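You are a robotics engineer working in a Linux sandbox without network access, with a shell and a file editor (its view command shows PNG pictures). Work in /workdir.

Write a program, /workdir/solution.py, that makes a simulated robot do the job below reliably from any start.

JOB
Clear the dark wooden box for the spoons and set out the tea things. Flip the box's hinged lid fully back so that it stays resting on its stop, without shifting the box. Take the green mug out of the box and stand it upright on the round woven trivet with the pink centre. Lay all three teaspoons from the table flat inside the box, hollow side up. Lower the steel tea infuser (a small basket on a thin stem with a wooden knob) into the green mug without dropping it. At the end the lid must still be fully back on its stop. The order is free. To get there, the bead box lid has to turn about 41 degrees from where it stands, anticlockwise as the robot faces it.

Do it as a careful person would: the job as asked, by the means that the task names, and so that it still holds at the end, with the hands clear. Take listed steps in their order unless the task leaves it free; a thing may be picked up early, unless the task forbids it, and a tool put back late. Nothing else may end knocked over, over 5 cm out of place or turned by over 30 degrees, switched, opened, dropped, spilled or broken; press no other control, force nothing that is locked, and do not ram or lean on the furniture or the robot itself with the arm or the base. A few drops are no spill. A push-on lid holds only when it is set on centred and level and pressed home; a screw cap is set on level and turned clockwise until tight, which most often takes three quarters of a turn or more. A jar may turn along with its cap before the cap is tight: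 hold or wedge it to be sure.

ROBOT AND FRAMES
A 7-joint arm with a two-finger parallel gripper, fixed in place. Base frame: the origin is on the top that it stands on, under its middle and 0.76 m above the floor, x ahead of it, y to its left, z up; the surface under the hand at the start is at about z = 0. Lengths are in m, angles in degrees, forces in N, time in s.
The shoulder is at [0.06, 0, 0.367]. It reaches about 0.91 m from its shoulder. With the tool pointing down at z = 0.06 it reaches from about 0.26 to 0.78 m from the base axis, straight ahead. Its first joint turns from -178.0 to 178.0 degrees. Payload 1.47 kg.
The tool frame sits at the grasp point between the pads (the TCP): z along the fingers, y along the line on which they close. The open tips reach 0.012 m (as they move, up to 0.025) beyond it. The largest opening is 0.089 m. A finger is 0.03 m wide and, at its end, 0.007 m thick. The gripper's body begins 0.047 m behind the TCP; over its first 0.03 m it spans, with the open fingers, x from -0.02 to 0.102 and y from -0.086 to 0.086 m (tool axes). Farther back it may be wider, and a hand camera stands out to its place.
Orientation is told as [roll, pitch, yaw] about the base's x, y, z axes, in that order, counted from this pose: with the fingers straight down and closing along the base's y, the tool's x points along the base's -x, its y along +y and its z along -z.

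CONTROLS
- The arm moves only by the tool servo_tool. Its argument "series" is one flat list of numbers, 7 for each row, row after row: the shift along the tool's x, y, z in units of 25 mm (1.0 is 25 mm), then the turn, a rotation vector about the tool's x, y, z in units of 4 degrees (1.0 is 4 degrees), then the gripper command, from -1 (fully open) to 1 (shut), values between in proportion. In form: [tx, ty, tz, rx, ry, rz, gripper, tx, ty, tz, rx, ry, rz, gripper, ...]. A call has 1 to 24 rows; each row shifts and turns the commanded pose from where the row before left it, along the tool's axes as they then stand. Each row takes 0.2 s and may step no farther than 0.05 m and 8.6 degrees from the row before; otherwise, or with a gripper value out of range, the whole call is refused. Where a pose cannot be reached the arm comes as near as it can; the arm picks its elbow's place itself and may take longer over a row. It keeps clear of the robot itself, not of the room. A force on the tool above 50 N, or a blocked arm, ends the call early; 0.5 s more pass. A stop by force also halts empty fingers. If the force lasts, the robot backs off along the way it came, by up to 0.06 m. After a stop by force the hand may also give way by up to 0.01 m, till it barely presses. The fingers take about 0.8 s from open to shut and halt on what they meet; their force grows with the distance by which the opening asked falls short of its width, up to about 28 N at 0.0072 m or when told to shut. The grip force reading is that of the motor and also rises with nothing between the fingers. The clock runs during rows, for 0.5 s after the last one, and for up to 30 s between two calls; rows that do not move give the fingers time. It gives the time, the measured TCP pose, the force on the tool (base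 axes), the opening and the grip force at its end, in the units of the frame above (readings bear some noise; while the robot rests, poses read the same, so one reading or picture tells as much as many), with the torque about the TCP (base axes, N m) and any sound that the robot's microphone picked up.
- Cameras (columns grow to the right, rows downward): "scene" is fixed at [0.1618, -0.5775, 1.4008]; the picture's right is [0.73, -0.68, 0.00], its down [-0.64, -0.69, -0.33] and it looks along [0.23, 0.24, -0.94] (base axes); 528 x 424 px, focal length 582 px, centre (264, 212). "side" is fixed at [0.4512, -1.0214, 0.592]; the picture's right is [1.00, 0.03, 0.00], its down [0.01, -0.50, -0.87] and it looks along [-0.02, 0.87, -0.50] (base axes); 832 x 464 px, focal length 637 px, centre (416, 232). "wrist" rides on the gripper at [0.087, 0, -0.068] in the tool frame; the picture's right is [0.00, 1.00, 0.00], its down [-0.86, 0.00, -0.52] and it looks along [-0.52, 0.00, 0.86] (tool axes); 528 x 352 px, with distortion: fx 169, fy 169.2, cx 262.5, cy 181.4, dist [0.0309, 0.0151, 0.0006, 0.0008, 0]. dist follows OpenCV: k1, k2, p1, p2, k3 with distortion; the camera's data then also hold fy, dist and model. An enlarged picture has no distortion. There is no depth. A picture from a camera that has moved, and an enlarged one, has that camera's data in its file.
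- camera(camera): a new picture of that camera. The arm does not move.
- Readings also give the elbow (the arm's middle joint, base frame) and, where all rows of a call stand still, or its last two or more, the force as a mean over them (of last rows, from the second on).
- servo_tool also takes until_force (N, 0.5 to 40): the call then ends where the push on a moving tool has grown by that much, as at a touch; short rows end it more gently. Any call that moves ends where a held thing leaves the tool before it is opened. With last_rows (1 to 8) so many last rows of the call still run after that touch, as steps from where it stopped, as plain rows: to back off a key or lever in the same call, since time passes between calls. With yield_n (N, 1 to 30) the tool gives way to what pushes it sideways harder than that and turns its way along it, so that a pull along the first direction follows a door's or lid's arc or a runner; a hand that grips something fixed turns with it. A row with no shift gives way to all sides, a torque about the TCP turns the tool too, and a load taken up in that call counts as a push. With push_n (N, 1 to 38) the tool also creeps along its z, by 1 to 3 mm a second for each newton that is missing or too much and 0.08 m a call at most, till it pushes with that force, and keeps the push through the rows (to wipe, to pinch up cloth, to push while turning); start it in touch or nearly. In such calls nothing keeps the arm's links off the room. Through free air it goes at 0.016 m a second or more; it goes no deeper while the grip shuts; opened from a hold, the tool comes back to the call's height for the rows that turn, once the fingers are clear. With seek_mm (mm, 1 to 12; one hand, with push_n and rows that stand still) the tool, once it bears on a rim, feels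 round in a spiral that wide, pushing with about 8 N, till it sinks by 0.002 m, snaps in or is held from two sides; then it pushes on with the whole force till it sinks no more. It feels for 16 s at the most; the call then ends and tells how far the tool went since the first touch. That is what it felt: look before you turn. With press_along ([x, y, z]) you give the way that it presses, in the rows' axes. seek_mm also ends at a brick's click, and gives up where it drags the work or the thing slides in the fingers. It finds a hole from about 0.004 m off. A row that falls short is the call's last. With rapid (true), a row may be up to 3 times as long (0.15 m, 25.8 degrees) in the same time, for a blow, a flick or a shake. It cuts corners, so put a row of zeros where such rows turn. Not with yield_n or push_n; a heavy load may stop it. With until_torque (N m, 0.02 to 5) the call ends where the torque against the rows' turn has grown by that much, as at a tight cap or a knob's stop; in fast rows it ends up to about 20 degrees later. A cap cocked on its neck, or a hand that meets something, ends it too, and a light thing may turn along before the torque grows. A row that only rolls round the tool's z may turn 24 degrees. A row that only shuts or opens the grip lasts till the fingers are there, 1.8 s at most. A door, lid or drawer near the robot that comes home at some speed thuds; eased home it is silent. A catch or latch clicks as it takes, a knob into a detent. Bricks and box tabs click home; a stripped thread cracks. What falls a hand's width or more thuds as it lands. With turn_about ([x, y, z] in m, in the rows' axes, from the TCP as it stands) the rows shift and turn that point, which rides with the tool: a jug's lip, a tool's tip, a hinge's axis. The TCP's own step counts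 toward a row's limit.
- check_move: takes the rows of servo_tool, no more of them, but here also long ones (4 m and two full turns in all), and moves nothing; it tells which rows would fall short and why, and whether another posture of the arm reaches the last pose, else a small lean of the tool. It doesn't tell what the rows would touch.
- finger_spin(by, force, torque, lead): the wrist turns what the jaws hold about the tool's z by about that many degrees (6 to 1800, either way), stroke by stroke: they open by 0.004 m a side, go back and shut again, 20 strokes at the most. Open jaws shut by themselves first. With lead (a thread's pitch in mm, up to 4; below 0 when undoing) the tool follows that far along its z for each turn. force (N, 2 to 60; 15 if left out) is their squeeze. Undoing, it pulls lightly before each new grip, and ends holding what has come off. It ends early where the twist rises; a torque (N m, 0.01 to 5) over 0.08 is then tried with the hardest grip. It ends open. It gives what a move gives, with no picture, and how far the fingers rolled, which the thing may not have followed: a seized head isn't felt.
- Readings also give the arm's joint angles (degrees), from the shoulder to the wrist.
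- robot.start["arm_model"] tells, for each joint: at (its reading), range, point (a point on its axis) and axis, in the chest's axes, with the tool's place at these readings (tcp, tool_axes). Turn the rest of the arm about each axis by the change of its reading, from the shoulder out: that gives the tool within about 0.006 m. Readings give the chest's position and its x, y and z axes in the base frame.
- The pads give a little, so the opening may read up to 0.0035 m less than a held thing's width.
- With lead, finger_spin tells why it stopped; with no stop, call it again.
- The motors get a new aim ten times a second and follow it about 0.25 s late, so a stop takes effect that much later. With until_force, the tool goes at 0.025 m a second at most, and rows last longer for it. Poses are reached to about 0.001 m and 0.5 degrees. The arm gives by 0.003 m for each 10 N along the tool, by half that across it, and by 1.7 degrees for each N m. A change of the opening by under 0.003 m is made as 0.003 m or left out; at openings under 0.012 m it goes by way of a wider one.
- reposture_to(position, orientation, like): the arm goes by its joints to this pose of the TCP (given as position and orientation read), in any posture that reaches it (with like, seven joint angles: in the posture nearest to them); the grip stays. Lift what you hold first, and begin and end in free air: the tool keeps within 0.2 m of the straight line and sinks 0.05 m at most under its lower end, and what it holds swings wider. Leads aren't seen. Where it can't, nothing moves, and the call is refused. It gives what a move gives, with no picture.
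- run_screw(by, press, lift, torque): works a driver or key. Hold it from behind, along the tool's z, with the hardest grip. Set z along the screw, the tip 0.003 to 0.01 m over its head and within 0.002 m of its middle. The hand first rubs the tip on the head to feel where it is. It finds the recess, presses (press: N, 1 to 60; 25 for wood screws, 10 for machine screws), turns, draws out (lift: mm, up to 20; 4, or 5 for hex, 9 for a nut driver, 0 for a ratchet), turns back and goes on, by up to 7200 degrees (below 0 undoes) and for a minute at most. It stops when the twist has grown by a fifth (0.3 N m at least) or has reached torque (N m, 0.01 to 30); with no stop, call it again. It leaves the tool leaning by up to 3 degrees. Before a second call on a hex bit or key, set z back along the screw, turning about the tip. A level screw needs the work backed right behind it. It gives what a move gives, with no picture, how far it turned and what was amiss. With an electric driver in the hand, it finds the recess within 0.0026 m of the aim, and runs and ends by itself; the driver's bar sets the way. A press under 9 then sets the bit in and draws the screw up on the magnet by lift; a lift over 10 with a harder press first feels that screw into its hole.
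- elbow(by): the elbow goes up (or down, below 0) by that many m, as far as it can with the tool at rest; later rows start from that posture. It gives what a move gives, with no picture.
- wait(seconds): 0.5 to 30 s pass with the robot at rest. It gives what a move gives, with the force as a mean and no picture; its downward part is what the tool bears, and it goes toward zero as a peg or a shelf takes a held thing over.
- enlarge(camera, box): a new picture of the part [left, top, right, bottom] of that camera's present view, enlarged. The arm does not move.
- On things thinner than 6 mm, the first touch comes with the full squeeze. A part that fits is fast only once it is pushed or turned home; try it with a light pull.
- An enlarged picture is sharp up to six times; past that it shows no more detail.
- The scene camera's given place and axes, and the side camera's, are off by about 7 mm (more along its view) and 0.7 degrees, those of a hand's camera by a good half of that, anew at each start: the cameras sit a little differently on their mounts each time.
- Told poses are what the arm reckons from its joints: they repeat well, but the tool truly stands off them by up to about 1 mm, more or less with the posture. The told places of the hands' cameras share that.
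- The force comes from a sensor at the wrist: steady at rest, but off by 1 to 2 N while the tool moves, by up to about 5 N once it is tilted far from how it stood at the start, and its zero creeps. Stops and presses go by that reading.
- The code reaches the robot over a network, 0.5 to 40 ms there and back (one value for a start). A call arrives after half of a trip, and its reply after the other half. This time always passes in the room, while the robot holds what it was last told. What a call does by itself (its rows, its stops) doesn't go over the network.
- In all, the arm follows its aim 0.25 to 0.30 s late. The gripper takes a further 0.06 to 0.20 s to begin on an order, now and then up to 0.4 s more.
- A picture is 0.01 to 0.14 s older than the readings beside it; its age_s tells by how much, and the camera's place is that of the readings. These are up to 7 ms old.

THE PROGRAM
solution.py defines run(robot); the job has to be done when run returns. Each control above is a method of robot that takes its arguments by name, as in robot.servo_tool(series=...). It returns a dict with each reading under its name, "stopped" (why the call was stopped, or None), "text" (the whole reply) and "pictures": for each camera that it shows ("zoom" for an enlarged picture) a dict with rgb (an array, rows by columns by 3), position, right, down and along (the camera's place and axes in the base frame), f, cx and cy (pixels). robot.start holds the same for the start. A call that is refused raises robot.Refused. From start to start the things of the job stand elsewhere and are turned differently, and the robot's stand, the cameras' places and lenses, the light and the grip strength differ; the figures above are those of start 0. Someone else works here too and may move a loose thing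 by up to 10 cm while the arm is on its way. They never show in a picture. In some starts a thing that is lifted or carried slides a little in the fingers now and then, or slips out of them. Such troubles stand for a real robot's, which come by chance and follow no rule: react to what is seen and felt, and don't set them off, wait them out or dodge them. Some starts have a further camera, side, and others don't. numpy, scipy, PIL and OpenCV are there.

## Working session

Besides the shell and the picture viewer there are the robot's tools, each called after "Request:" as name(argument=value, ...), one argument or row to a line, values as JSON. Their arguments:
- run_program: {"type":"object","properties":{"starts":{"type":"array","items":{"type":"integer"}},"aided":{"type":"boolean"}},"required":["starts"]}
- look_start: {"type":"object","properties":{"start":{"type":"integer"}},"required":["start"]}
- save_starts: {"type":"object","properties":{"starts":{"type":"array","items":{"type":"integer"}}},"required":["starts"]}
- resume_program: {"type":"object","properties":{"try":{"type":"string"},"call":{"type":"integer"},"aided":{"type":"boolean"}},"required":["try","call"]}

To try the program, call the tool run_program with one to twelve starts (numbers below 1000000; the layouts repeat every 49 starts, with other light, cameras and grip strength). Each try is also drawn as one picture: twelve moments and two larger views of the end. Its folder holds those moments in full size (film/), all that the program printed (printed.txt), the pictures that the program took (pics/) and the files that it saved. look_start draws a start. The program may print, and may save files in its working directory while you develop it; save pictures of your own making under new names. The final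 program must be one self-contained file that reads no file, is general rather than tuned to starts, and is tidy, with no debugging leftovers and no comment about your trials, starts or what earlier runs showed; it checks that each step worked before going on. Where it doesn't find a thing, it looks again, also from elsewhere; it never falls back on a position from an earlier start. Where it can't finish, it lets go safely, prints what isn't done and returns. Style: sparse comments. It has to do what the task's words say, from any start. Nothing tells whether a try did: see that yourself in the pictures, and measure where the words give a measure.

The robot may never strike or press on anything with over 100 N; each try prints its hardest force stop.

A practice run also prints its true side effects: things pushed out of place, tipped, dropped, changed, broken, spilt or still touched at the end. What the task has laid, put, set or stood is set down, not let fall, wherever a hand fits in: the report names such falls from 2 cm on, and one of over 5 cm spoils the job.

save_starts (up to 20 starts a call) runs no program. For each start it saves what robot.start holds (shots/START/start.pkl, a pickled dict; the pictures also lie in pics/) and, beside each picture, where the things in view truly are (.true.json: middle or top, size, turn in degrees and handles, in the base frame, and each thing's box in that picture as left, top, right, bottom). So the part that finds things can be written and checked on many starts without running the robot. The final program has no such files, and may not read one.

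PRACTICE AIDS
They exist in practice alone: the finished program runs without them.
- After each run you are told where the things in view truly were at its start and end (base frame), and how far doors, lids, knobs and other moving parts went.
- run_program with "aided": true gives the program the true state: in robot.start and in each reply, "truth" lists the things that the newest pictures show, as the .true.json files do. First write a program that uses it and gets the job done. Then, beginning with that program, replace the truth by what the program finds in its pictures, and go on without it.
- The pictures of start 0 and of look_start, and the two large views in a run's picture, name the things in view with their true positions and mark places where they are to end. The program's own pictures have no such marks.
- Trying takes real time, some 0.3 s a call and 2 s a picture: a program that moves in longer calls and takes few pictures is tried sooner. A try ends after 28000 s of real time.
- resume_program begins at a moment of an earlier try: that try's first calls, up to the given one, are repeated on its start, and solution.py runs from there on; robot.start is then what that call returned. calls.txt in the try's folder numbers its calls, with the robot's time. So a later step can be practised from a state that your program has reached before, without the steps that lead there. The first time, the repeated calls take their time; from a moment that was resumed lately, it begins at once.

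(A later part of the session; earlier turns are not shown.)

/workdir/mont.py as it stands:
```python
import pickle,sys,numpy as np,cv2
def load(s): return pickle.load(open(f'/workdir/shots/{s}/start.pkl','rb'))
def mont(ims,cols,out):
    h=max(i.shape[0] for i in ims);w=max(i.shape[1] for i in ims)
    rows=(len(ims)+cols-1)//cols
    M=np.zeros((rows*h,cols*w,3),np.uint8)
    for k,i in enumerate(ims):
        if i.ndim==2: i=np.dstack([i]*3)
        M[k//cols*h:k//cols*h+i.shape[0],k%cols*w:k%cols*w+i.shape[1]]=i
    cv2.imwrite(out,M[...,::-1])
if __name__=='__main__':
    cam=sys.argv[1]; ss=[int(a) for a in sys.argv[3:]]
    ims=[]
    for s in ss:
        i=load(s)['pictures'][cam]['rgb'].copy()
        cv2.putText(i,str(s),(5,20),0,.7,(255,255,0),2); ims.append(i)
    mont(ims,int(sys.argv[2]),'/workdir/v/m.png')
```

```bash
cd /workdir/runs/005_start3; ls *.pkl | tr '\n' ' '; cut -c1-260 printed.txt | sed 's/stopped in row/STOP/; s/the force on the tool changed.*got//' | head -125
```

```text
00_grip.pkl 01_grip.pkl 02_grip.pkl 03_grip.pkl 04_grip.pkl 05_sp.pkl 06_sp.pkl 07_sp.pkl 08_sp.pkl 09_sp.pkl 10_spside.pkl 11_infside.pkl 12_box.pkl 13_box.pkl 14_box.pkl 15_lid.pkl 16_lid.pkl 17_box.pkl 18_box.pkl 19_mug.pkl 20_mug.pkl 21_mug.pkl 22_mugset.pkl 23_held.pkl 24_held.pkl 25_put.pkl 26_inbox.pkl 27_held.pkl 28_held.pkl 29_put.pkl 30_inbox.pkl 31_held.pkl 32_held.pkl 33_put.pkl 34_inbox.pkl 35_inf.pkl 36_inf.pkl 37_infheld.pkl 38_infheld.pkl 39_infheld.pkl 40_end.pkl 41_end.pkl path [ 0.42 -0.13  0.3 ] err [ 0.8 -0.1  0.8] 0.42 None F [-0.1, 0.2, -0.1] q [3.8, -15.9, -22.3, 136.6, -6.9, 58.4, -104.6] gap 0.0888 clk 6.5
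still -1 [0.4209, -0.13, 0.301] None F [-0.2, 0.1, 0.1] [-0.01, -0.03, -0.01] gap 0.0888 0.0 clk 7.7
still 0.3 [0.4209, -0.13, 0.3009] None F [-0.1, 0.1, 0.2] [-0.02, -0.02, 0.01] gap 0.0308 0.0 clk 9.6
still 0.6 [0.4209, -0.1299, 0.3009] None F [0.0, 0.4, -0.2] [-0.07, -0.01, 0.0] gap 0.0177 0.1 clk 11.0
still 1 [0.4209, -0.1299, 0.3009] None F [-0.1, 0.4, 0.0] [-0.06, -0.03, 0.0] gap 0.0 22.3 clk 12.4
path [ 0.42 -0.13  0.3 ] err [-0.7 -0.7 -0.4] 0.3 None F [-0.2, -0.1, 0.1] q [-7.8, -15.3, -11.4, 137.2, -3.9, 57.8, -16.7] gap 0.0 clk 15.5
path [0.42 0.06 0.2 ] err [0.3 0.1 0.9] 0.17 None F [0.1, -0.3, 0.1] q [4.4, -7.8, 5.1, 148.6, 1.2, 39.0, 8.5] gap 0.0 clk 18.1
still 0.32432432432432434 [0.42, 0.0604, 0.2005] None F [-0.2, -0.2, 0.0] [0.02, -0.03, 0.01] gap 0.0299 0.0 clk 20.3
go [0.42 0.06 0.04] err [-0.4  0.1 -0.2] 0.14 None F [0.1, -0.3, 0.1] q [6.3, 23.4, 2.0, 148.6, -5.4, 8.0, 13.4] gap 0.0299 clk 21.9 [] 0.9
go [0.42 0.06 0.04] err [-0.7  0.   0. ] 0.14 None F [-0.1, -0.2, 0.1] q [6.4, 23.3, 2.0, 148.8, -5.4, 7.9, 13.4] gap 0.0299 clk 22.7 [] 0.5
go [0.42 0.06 0.04] err [0.8 0.3 0.3] 0.0 None F [0.0, 0.0, 0.3] q [6.3, 23.4, 2.0, 148.5, -5.3, 8.0, 13.4] gap 0.0299 clk 23.5 [] 0.5
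go [0.42  0.06  0.015] err [-0.4  0.1  9.9] 0.0 STOP 10:  F [-0.2, 0.0, 0.4] q [7.0, 26.7, 1.3, 147.8, -5.6, 5.4, 13.7] 
clock: 25.9
position: [0.4196, 0.0601, 0.0249]
orientation: [-0.1, 0.1, -179.9]
force: [-0.2, 0.0, 0.4]
wrist_torque: [-0.02, -0.05, 0.01]
finger_gap: 0.0299
grasp_force: 0.0
joint angles: [7.0, 26.7, 1.3, 147.8, -5.6, 5.4, 13.7]
elbow: [0.2369, 0.0231, 0.6051]
joints allow a turn about the tool's z of: [220.0, -240.0]
chest position: [-0.0001, -0.0001, 0.367]
chest axes: [[1.0, 0.0, 0.0], [0.0, 1.0, 0.0], [0.0, 0.0, 1.0]]
STOP 10: 
still 0.32432432432432434 [0.4196, 0.0602, 0.025] None F [-0.1, -0.2, 0.0] [0.01, -0.03, -0.01] gap 0.0299 0.0 clk 26.9
go [0.42 0.06 0.04] err [-0.3  0.   0. ] 0.0 None F [-0.2, -0.1, 0.0] q [6.4, 23.4, 2.0, 148.7, -5.3, 7.9, 13.4] gap 0.0299 clk 27.7 [] 0.5
still 1.0 [0.4197, 0.06, 0.0399] None F [-0.3, -0.1, 0.0] [0.01, -0.04, -0.01] gap 0.0 22.6 clk 29.1
go [0.42 0.06 0.04] err [-0.3  0.  -0.1] 0.0 None F [-0.1, -0.1, 0.1] q [6.4, 23.4, 2.0, 148.7, -5.3, 7.9, 13.4] gap 0.0 clk 29.9 [] 1.4
go [0.42 0.06 0.04] err [1.4 0.2 0. ] 0.0 None F [-0.4, -0.1, 0.0] q [6.4, 23.5, 2.0, 148.4, -5.3, 8.1, 13.4] gap 0.0 clk 30.7 [] 0.7
go [0.42 0.06 0.04] err [-0.6 -0.1  0.9] 0.0 None F [-0.3, 0.1, 0.5] q [6.4, 23.2, 2.0, 148.8, -5.3, 7.9, 13.4] gap 0.0 clk 31.5 [] 0.6
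go [0.42  0.06  0.015] err [-0.2 -0.2  9.4] 0.0 STOP 10:  F [-0.2, -0.1, 0.9] q [7.0, 26.8, 1.3, 147.8, -5.6, 5.4, 13.6]
clock: 34.0
position: [0.4198, 0.0598, 0.0244]
orientation: [-0.1, 0.1, -179.9]
force: [-0.2, -0.1, 0.9]
wrist_torque: [0.01, -0.02, -0.01]
finger_gap: 0.0
grasp_force: 22.7
joint angles: [7.0, 26.8, 1.3, 147.8, -5.6, 5.4, 13.6]
elbow: [0.2379, 0.0231, 0.6049]
joints allow a turn about the tool's z of: [220.0, -240.0]
chest position: [-0.0001, -0.0001, 0.367]
chest axes: [[1.0, 0.0, 0.0], [0.0, 1.0, 0.0], [0.0, 0.0, 1.0]]
STOP 10: 
still 1.0 [0.4196, 0.0598, 0.0244] None F [0.1, -0.1, 0.4] [0.01, -0.01, 0.0] gap 0.0 23.2 clk 35.0
go [0.42 0.06 0.04] err [-0.8 -0.2  0.3] 0.14 None F [0.0, -0.1, 0.3] q [6.4, 23.3, 1.9, 148.8, -5.3, 7.9, 13.3] gap 0.0 clk 35.8 [] 5.2
still -1 [0.4195, 0.0599, 0.0402] None F [-0.4, -0.2, -0.1] [0.03, -0.06, 0.0] gap 0.0888 0.1 clk 37.8
path [0.42 0.06 0.2 ] err [ 0.   0.  -0.3] 0.22 None F [-0.2, 0.2, -0.2] q [3.6, -7.7, 5.9, 148.8, 1.3, 38.6, 8.4] gap 0.0888 clk 39.2
path [ 0.3929 -0.0214  0.2   ] err [ 0.  -0.3  0.9] 0.1 None F [-0.1, -0.3, 0.1] q [-5.4, -13.8, 1.7, 154.6, 0.8, 39.1, 29.6] gap 0.0888 clk 40.8
go [ 0.3929 -0.0214  0.09  ] err [-1.1  0.9 -1.4] 0.3 None F [-0.5, 0.0, 0.1] q [-5.4, 8.9, 1.6, 156.7, -0.8, 14.6, 30.9] gap 0.0888 clk 41.9 [] 1.7
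go [ 0.3929 -0.0214  0.2   ] err [-0.2  0.1  0.7] 0.28 None F [-0.3, 0.0, 0.0] q [-5.4, -13.8, 1.8, 154.7, 0.7, 39.1, 29.6] gap 0.0888 clk 43.4 [] 1.0
path [ 0.4482 -0.0949  0.2   ] err [ 0.8 -1.1 -0.8] 0.42 None F [-0.1, -0.1, 0.4] q [-3.2, -0.9, -10.6, 141.3, -0.6, 40.0, -69.3] gap 0.0888 clk 46.5
go [ 0.4482 -0.0949  0.09  ] err [0.5 0.7 0.4] 0.14 None F [-0.3, -0.6, 0.5] q [-4.5, 16.9, -8.1, 143.0, 6.0, 20.8, -73.8] gap 0.0888 clk 47.7 [] 1.8
go [ 0.4482 -0.0949  0.2   ] err [-1.9 -0.  -0.4] 0.22 None F [-0.3, 0.0, 0.0] q [-3.2, -1.5, -10.5, 141.9, -0.8, 39.8, -69.1] gap 0.0888 clk 49.0 [] 0.9
path [ 0.4818 -0.0451  0.2   ] err [ 1.3 -0.1 -0.6] 0.24 None F [-0.2, -0.2, 0.0] q [1.9, 3.0, -8.0, 136.6, 0.8, 40.2, 117.2] gap 0.0888 clk 54.2
go [ 0.4818 -0.0451  0.09  ] err [-0.4 -0.5  0.3] 0.1 None F [-0.5, -0.3, -0.1] q [0.9, 19.6, -6.3, 138.5, 6.0, 22.0, 113.1] gap 0.0888 clk 55.4 [] 1.6
go [ 0.4818 -0.0451  0.2   ] err [0.3 0.3 0.3] 0.2 None F [-0.1, -0.3, 0.5] q [3.1, 2.8, -9.1, 136.7, 0.6, 40.5, 117.3] gap 0.0888 clk 56.6 [] 0.8
path [ 0.4818 -0.0451  0.2   ] err [ 0.1  0.2 -0.7] 0.22 None F [0.0, -0.2, 0.0] q [-2.7, 3.0, -3.4, 136.6, 0.4, 40.6, -62.5] gap 0.0888 clk 61.9
go [ 0.4818 -0.0451  0.09  ] err [-0.4  0.3  0.6] 0.17 None F [-0.2, -0.2, 0.4] q [-3.4, 19.6, -2.4, 138.1, 2.4, 22.6, -63.9] gap 0.0888 clk 63.0 [] 1.9
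go [ 0.4818 -0.0451  0.2   ] err [-0.3 -1.1  0.6] 0.36 None F [-0.1, 0.1, 0.1] q [-3.2, 2.8, -3.1, 136.7, 0.3, 40.6, -62.5] gap 0.0888 clk 64.3 [] 0.8
path [ 0.465 -0.07   0.2  ] err [0.7 0.6 0.7] 0.28 None F [-0.2, -0.1, 0.0] q [-3.4, 0.7, -6.4, 139.1, 0.2, 40.4, 24.3] gap 0.0888 clk 67.3
go [ 0.465 -0.07   0.09 ] err [-0.7  0.  -0.9] 0.25 None F [-0.4, -0.3, 0.1] q [-4.3, 18.3, -5.0, 141.0, 4.4, 21.2, 21.0] gap 0.0888 clk 68.7 [] 1.7
go [ 0.465 -0.07   0.2  ] err [0.2 0.4 1. ] 0.22 None F [-0.1, -0.2, 0.1] q [-2.9, 0.5, -6.8, 139.3, 0.1, 40.2, 24.2] gap 0.0888 clk 69.9 [] 0.9
path [ 0.55 -0.03  0.28] err [-0.6  0.2 -1. ] 0.17 None F [0.0, -0.1, 0.2] q [-0.6, 6.9, -3.0, 116.9, 0.3, 56.4, -3.6] gap 0.0888 clk 71.6
path [0.6  0.15 0.28] err [ 1.  -0.6  0.4] 0.37 None F [-0.1, -0.3, 0.0] q [11.8, 19.8, 4.2, 99.2, -1.8, 61.2, 17.0] gap 0.0888 clk 73.3
path [0.6  0.02 0.28] err [-0.2  0.  -0.1] 0.37 None F [-0.2, -0.2, 0.2] q [12.0, 15.9, -11.0, 105.1, 3.8, 59.2, 89.3] gap 0.0888 clk 76.4
path [0.6    0.0208 0.2622] err [ 0.4  0.6 -0.3] 0.32 None F [0.0, -0.6, -0.3] q [-10.0, 20.7, 0.7, 104.2, 34.3, 64.9, -27.0] gap 0.0244 clk 79.5
go [0.6    0.0468 0.2195] err [ 0.  -0.3 -0.5] 0.42 None F [0.4, -0.5, -0.2] q [-8.0, 24.0, 2.1, 106.8, 36.0, 58.9, -27.5] gap 0.0244 clk 80.5 [] 1.6
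go [0.6    0.0661 0.1879] err [-0.3  0.2  0.9] 0.24 None F [0.3, -0.6, -0.3] q [-6.7, 26.3, 3.5, 108.8, 38.2, 53.6, -29.1] gap 0.0244 clk 82.6 [] 1.3
path [0.6    0.1067 0.204 ] err [ 0.4 -0.4  0. ] 0.22 None F [0.0, -0.6, -0.1] q [6.8, 22.7, -0.5, 109.4, 20.3, 47.9, -7.3] gap 0.0244 clk 84.6
[71.8]
path [0.6    0.1465 0.208 ] err [ 0.   0.  -0.1] 0.1 None F [-0.1, -0.2, -0.1] q [19.5, 24.5, -4.9, 104.9, 2.6, 50.6, 13.4] gap 0.0244 clk 86.4
[87.1]
path [0.6    0.1625 0.2067] err [-0.1  0.   0.1] 0.45 None F [-0.2, 0.1, 0.4] q [24.0, 27.0, -6.2, 101.0, -3.1, 54.4, 20.2] gap 0.0244 clk 88.3
[99.3]
path [0.6    0.173  0.2049] err [-0.4  0.7 -0.5] 0.55 None F [-0.2, -0.2, 0.3] q [27.1, 28.6, -7.2, 99.0, -7.0, 56.1, 24.3] gap 0.0244 clk 90.1
[100.0]
go [0.6    0.1846 0.2709] err [-0.8  0.5 -0.7] 0.3 None F [-0.3, -0.3, 0.1] q [28.3, 24.9, -7.0, 93.2, -7.2, 65.8, 25.1] gap 0.0244 clk 91.2 [] 0.8
path [0.55 0.02 0.28] err [-0.1  0.4  1.7] 0.22 None F [0.2, -0.5, 0.2] q [13.5, 6.8, -11.6, 116.6, 1.7, 56.9, 1.3] gap 0.0888 clk 92.8
path [0.63  0.075 0.25 ] err [ 0.7 -1.  -0.1] 0.28 None F [-0.1, -0.3, 0.0] q [21.6, 25.1, -16.8, 97.7, 8.5, 58.5, 52.0] gap 0.0888 clk 94.9
go [0.63  0.075 0.15 ] err [ 0.  -0.3 -0.8] 0.33 None F [-0.2, -0.6, 0.5] q [20.4, 33.8, -14.6, 102.2, 11.2, 45.4, 50.3] gap 0.0888 clk 96.1 [] 0.7
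go [0.63  0.075 0.08 ] err [-0.9  0.8  0. ] 0.1 None F [-0.2, -0.2, 0.1] q [19.0, 41.6, -12.5, 102.2, 13.5, 37.6, 49.0] gap 0.0888 clk 99.5 [] 2.1
still 1 [0.6292, 0.0758, 0.0805] None F [0.0, -0.1, 0.3] [0.05, -0.01, 0.01] gap 0.0775 27.6 clk 101.5
go [0.63  0.075 0.2  ] err [-0.3 -0.6 -0.9] 0.0 None F [0.1, -0.5, -3.3] q [20.8, 28.8, -15.5, 100.9, 9.4, 51.5, 51.4] gap 0.0775 clk 103.3 [] 3.6
still 1 [0.6299, 0.0746, 0.1992] None F [0.0, -0.2, -3.1] [0.05, 0.01, 0.01] gap 0.0775 27.9 clk 104.5
go [0.63  0.045 0.3  ] err [ 0.1 -0.4  0.8] 0.1 None F [-0.1, -0.4, -3.2] q [19.0, 21.5, -17.3, 94.4, 6.9, 65.2, 50.0] gap 0.0775 clk 106.4 [] 2.0
path [0.387 0.336 0.3  ] err [-0.1  0.1 -1. ] 0.14 None F [0.0, -0.5, -3.0] q [49.5, 1.6, -3.8, 119.9, 0.1, 58.6, 140.8] gap 0.0775 clk 110.1
go [0.387 0.336 0.12 ] err [0.  0.  0.8] 0.14 None F [0.0, -0.4, -2.9] q [51.5, 20.6, -5.5, 128.9, 3.7, 30.6, 138.1] gap 0.0775 clk 111.7 [] 2.9
still 1 [0.3871, 0.3359, 0.1202] None F [-0.2, -0.1, -2.6] [0.02, -0.01, 0.0] gap 0.0775 27.2 clk 112.9
go [0.387 0.336 0.09 ] err [-0.4 -0.4  8.2] 0.0 STOP 14:  F [-0.5, -0.2, -3.1] q [51.2, 23.9, -5.1, 128.8, 4.4, 27.6, 13
still 1 [0.3867, 0.3358, 0.0985] None F [-0.2, -0.2, -2.9] [0.03, -0.02, 0.01] gap 0.0775 27.4 clk 117.4
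still -1 [0.3867, 0.3357, 0.0984] None F [-0.4, -0.3, 0.1] [0.03, -0.07, 0.0] gap 0.0888 0.1 clk 118.8
go [0.387 0.336 0.3  ] err [-0.7 -0.3  0.4] 0.0 None F [-0.2, -0.3, -0.1] q [51.9, 1.3, -6.1, 119.9, 0.1, 58.8, 140.8] gap 0.0888 clk 120.6 [] 7.0
[{'name': 'mug', 'centre': [0.398, 0.322, 0.071], 'size': [0.116, 0.078, 0.095], 'yaw': -45.0, 'tilt': 1, 'foot_top_z': [0.022, 0.12], 'handles': [[0.436, 0.284, 0.08]]}, {'name': 'round weaving', 'centre': [0.387, 0.336, 0.019], 'size': [0.174, 0.188, 0.023],
path [ 0.4584 -0.0655  0.25  ] err [ 0.2  0.3 -0.8] 0.41 None F [-0.2, 0.0, 0.0] q [23.5, -7.5, -32.5, 137.5, -4.9, 49.1, 28.6] gap 0.0304 clk 123.6
go [ 0.4584 -0.0655  0.05  ] err [ 1.3 -1.1  1.3] 0.32 None F [-0.1, -0.5, -0.2] q [16.0, 27.2, -20.6, 139.3, 31.8, 17.8, 1.1] gap 0.0304 clk 125.2 [] 6.7
go [ 0.4584 -0.0655  0.027 ] err [-0.2 -0.5 -0.6] 0.0 None F [-0.3, -0.4, -0.1] q [12.2, 31.5, -15.8, 138.0, 35.5, 14.2, -1.9] gap 0.0304 clk 126.8 [] 6.2
still 1 [0.4574, -0.0655, 0.0253] None F [-0.1, -0.2, 0.2] [0.03, -0.05, 0.01] gap 0.0071 27.5 clk 128.2
go [ 0.4584 -0.0655  0.1   ] err [-0.9  0.3  0.4] 0.1 None F [-0.1, -0.2, -0.3] q [23.0, 17.9, -29.4, 142.0, 21.8, 24.1, 8.8] gap 0.0071 clk 129.6 [] 6.0
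still 1 [0.458, -0.0653, 0.1003] None F [-0.1, -0.2, -0.2] [0.02, -0.01, 0.01] gap 0.0071 27.6 clk 130.8
[{'name': 'teaspoon', 'centre': [0.465, -0.07, 0.007], 'size': [0.14, 0.029, 0.014], 'yaw': -34.0, 'tilt': 0, 'foot_top_z': [0.0, 0.014], 'handles': [[0.449, -0.059, 0.007]]}, {'name': 'teaspoon', 'centre': [0.332, -0.042, 0.007], 'size': [0.14, 0.029, 0.014],
go [ 0.4584 -0.0655  0.25  ] err [ 0.1 -1.1  0.9] 0.1 None F [-0.2, -0.2, -0.2] q [28.5, -8.0, -37.5, 137.3, -6.3, 49.5, 29.7] gap 0.0071 clk 132.4 [] 5.9
path [0.65  0.092 0.25 ] err [ 0.1  0.8 -0.1] 0.24 None F [-0.2, 0.0, -0.3] q [30.1, 30.9, -26.4, 91.1, 15.0, 61.5, -0.5] gap 0.0071 clk 134.4
go [0.65  0.092 0.05 ] err [0.2 0.7 0. ] 0.0 None F [-0.3, 0.1, -0.1] q [25.8, 50.4, -19.4, 94.1, 23.5, 39.5, -5.6] gap 0.0071 clk 136.8 [] 9.7
go [0.65  0.092 0.033] err [-0.1 -0.1  7.4] 0.1 STOP 5:  F [-0.3, -0.9, -0.3] q [25.2, 51.6, -18.9, 93.7, 23.7, 38.7, -5
still 0.5945945945945946 [0.6496, 0.0918, 0.0408] None F [0.6, -2.6, 0.3] [0.14, -0.01, -0.01] gap 0.0177 0.1 clk 139.6
go [0.65  0.092 0.25 ] err [-0.2  0.8 -1.1] 0.22 None F [-0.1, -0.2, 0.0] q [28.8, 30.6, -24.7, 91.3, 13.9, 61.1, 0.1] gap 0.0179 clk 142.2 [] 10.9
path [ 0.3297 -0.0343  0.25  ] err [-0.3  0.6 -1.4] 0.33 None F [-0.2, -0.3, 0.1] q [18.8, -39.0, -26.7, 161.2, -19.6, 56.1, 81.8] gap 0.0299 clk 145.0
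go [ 0.3297 -0.0343  0.05  ] err [-0.6 -0.4  0.3] 0.17 None F [-0.3, -0.2, 0.2] q [10.9, 14.8, -6.3, 163.5, 47.6, 2.5, 30.2] gap 0.0299 clk 147.1 [] 8.1
go [ 0.3297 -0.0343  0.027 ] err [ 0.2 -0.4 -0.1] 0.0 None F [-0.3, -0.1, 0.2] q [-4.4, 22.4, 9.7, 160.1, 55.9, -4.2, 21.7] gap 0.0299 clk 148.7 [] 7.1
still 1 [0.3299, -0.0347, 0.0269] None F [-0.3, -0.3, 0.1] [0.05, -0.04, 0.0] gap 0.0071 27.9 clk 150.3
go [ 0.3297 -0.0343  0.1   ] err [-0.6  0.3  0.3] 0.0 None F [0.1, -0.4, -0.1] q [37.2, -3.5, -47.6, 168.9, -9.8, 13.7, 72.2] gap 0.0071 clk 151.8 [] 6.7
still 1 [0.3296, -0.0341, 0.1002] None F [-0.1, -0.2, -0.1] [0.04, -0.02, 0.0] gap 0.0071 27.8 clk 153.0
[{'name': 'teaspoon', 'centre': [0.657, 0.095, 0.013], 'size': [0.14, 0.029, 0.014], 'yaw': 1.0, 'tilt': 5, 'foot_top_z': [0.005, 0.021], 'handles': [[0.638, 0.095, 0.013]]}, {'name': 'teaspoon', 'centre': [0.332, -0.042, 0.007], 'size': [0.14, 0.029, 0.014], 
go [ 0.3297 -0.0343  0.25  ] err [-0.4  0.9 -0.2] 0.1 None F [0.1, 0.1, -0.2] q [24.8, -41.0, -32.2, 160.6, -24.2, 58.0, 85.7] gap 0.0071 clk 154.5 [] 6.8
path [0.65  0.062 0.25 ] err [ 0.2 -1.2  0.7] 0.17 None F [-0.2, -0.3, -0.5] q [34.7, 32.4, -36.2, 92.1, 20.9, 62.3, -7.0] gap 0.0071 clk 157.9
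go [0.65  0.062 0.05 ] err [-0.8  1.1  0.3] 0.22 None F [0.0, -0.3, -0.3] q [28.7, 51.7, -26.2, 94.7, 31.5, 41.2, -13.0] gap 0.0071 clk 160.5 [] 11.6
go [0.65  0.062 0.033] err [ 0.1  0.4 -0.2] 0.1 STOP 5:  F [0.0, -0.3, 0.1] q [27.7, 54.0, -25.0, 93.6, 32.1, 39.8, -13.
still 0.5945945945945946 [0.6501, 0.0624, 0.0327] None F [-0.2, -0.3, -0.1] [0.04, -0.03, 0.0] gap 0.0179 0.1 clk 163.6
go [0.65  0.062 0.25 ] err [-0.8 -0.4 -0.2] 0.1 None F [-0.3, -0.2, -0.2] q [34.1, 32.2, -35.2, 92.1, 20.1, 62.2, -6.4] gap 0.0179 clk 165.5 [] 7.8
path [0.3182 0.1698 0.25  ] err [ 0.9 -0.4 -0.6] 0.5 None F [0.0, -0.4, -0.2] q [57.5, -28.6, -24.3, 155.3, -14.7, 51.5, 58.0] gap 0.0299 clk 168.1
go [0.3182 0.1698 0.05  ] err [-2.  -0.5  0.2] 0.55 None F [-0.1, -0.5, 0.0] q [51.2, 17.2, -9.7, 158.4, 34.3, 5.5, 20.6] gap 0.0299 clk 169.7 [] 6.7
go [0.3182 0.1698 0.027 ] err [0.2 0.3 0. ] 0.24 None F [0.2, -0.4, 0.1] q [43.2, 23.3, -1.1, 156.0, 38.6, 0.8, 16.6] gap 0.0299 clk 171.3 [] 5.6
still 1 [0.3185, 0.1702, 0.027] None F [0.2, -0.2, 0.1] [0.04, 0.01, 0.01] gap 0.0071 27.7 clk 172.7
```

View /workdir/runs/005_start3/film.png

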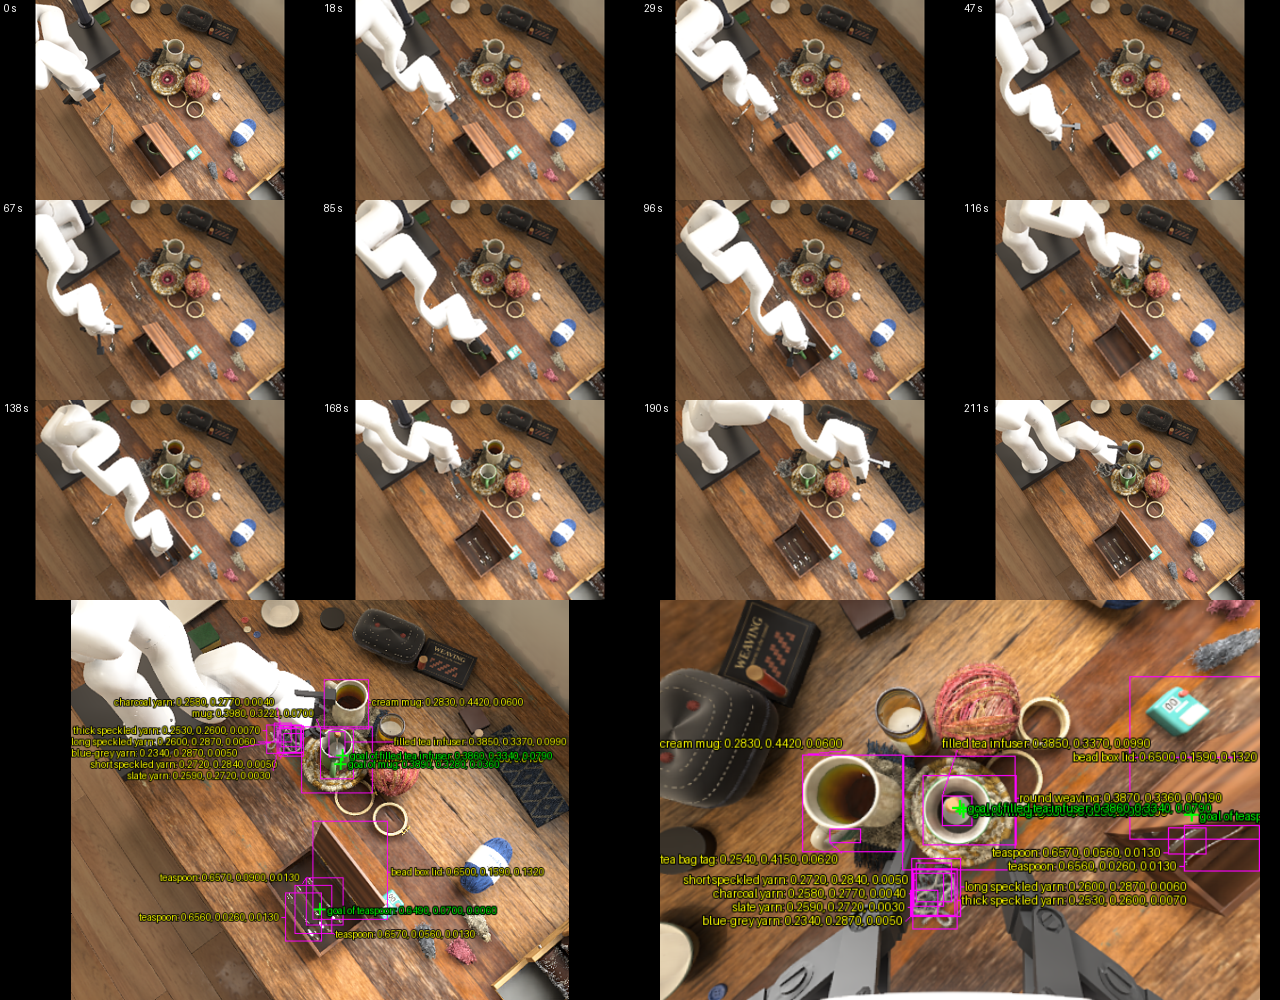

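```bash
cd /workdir; cat > pk.py <<'E'
import sys,cv2,numpy as np,pickle,glob
from mont import mont
def ld(run,k):
    f=glob.glob(f'/workdir/runs/{run}*/{k:02d}_*.pkl')[0]
    r=pickle.load(open(f,'rb')); return list(r['pictures'].values())[0],r,f
if __name__=='__main__':
    ims=[]
    for k in sys.argv[3:]:
        p,r,f=ld(sys.argv[1],int(k)); i=p['rgb'].copy(); cv2.putText(i,f.split('/')[-1][:-4],(5,16),0,.5,(255,255,0),1); ims.append(i)
    mont(ims,int(sys.argv[2]),'/workdir/v/m.png')
E
python3 pk.py 005 2 0 2 4 10 11 18 25 33; cp v/m.png v/m1.png; python3 pk.py 005 3 5 6 7 8 9 12 13 14 15 17 19 21 24 26 34 ; python3 -c "
from pk import *
print(ld('005',5)[1].keys())"
```

```text
dict_keys(['stopped', 'text', '1.38 times; it has an f, cx and cy of its own', 'truth', 'pictures'])
```

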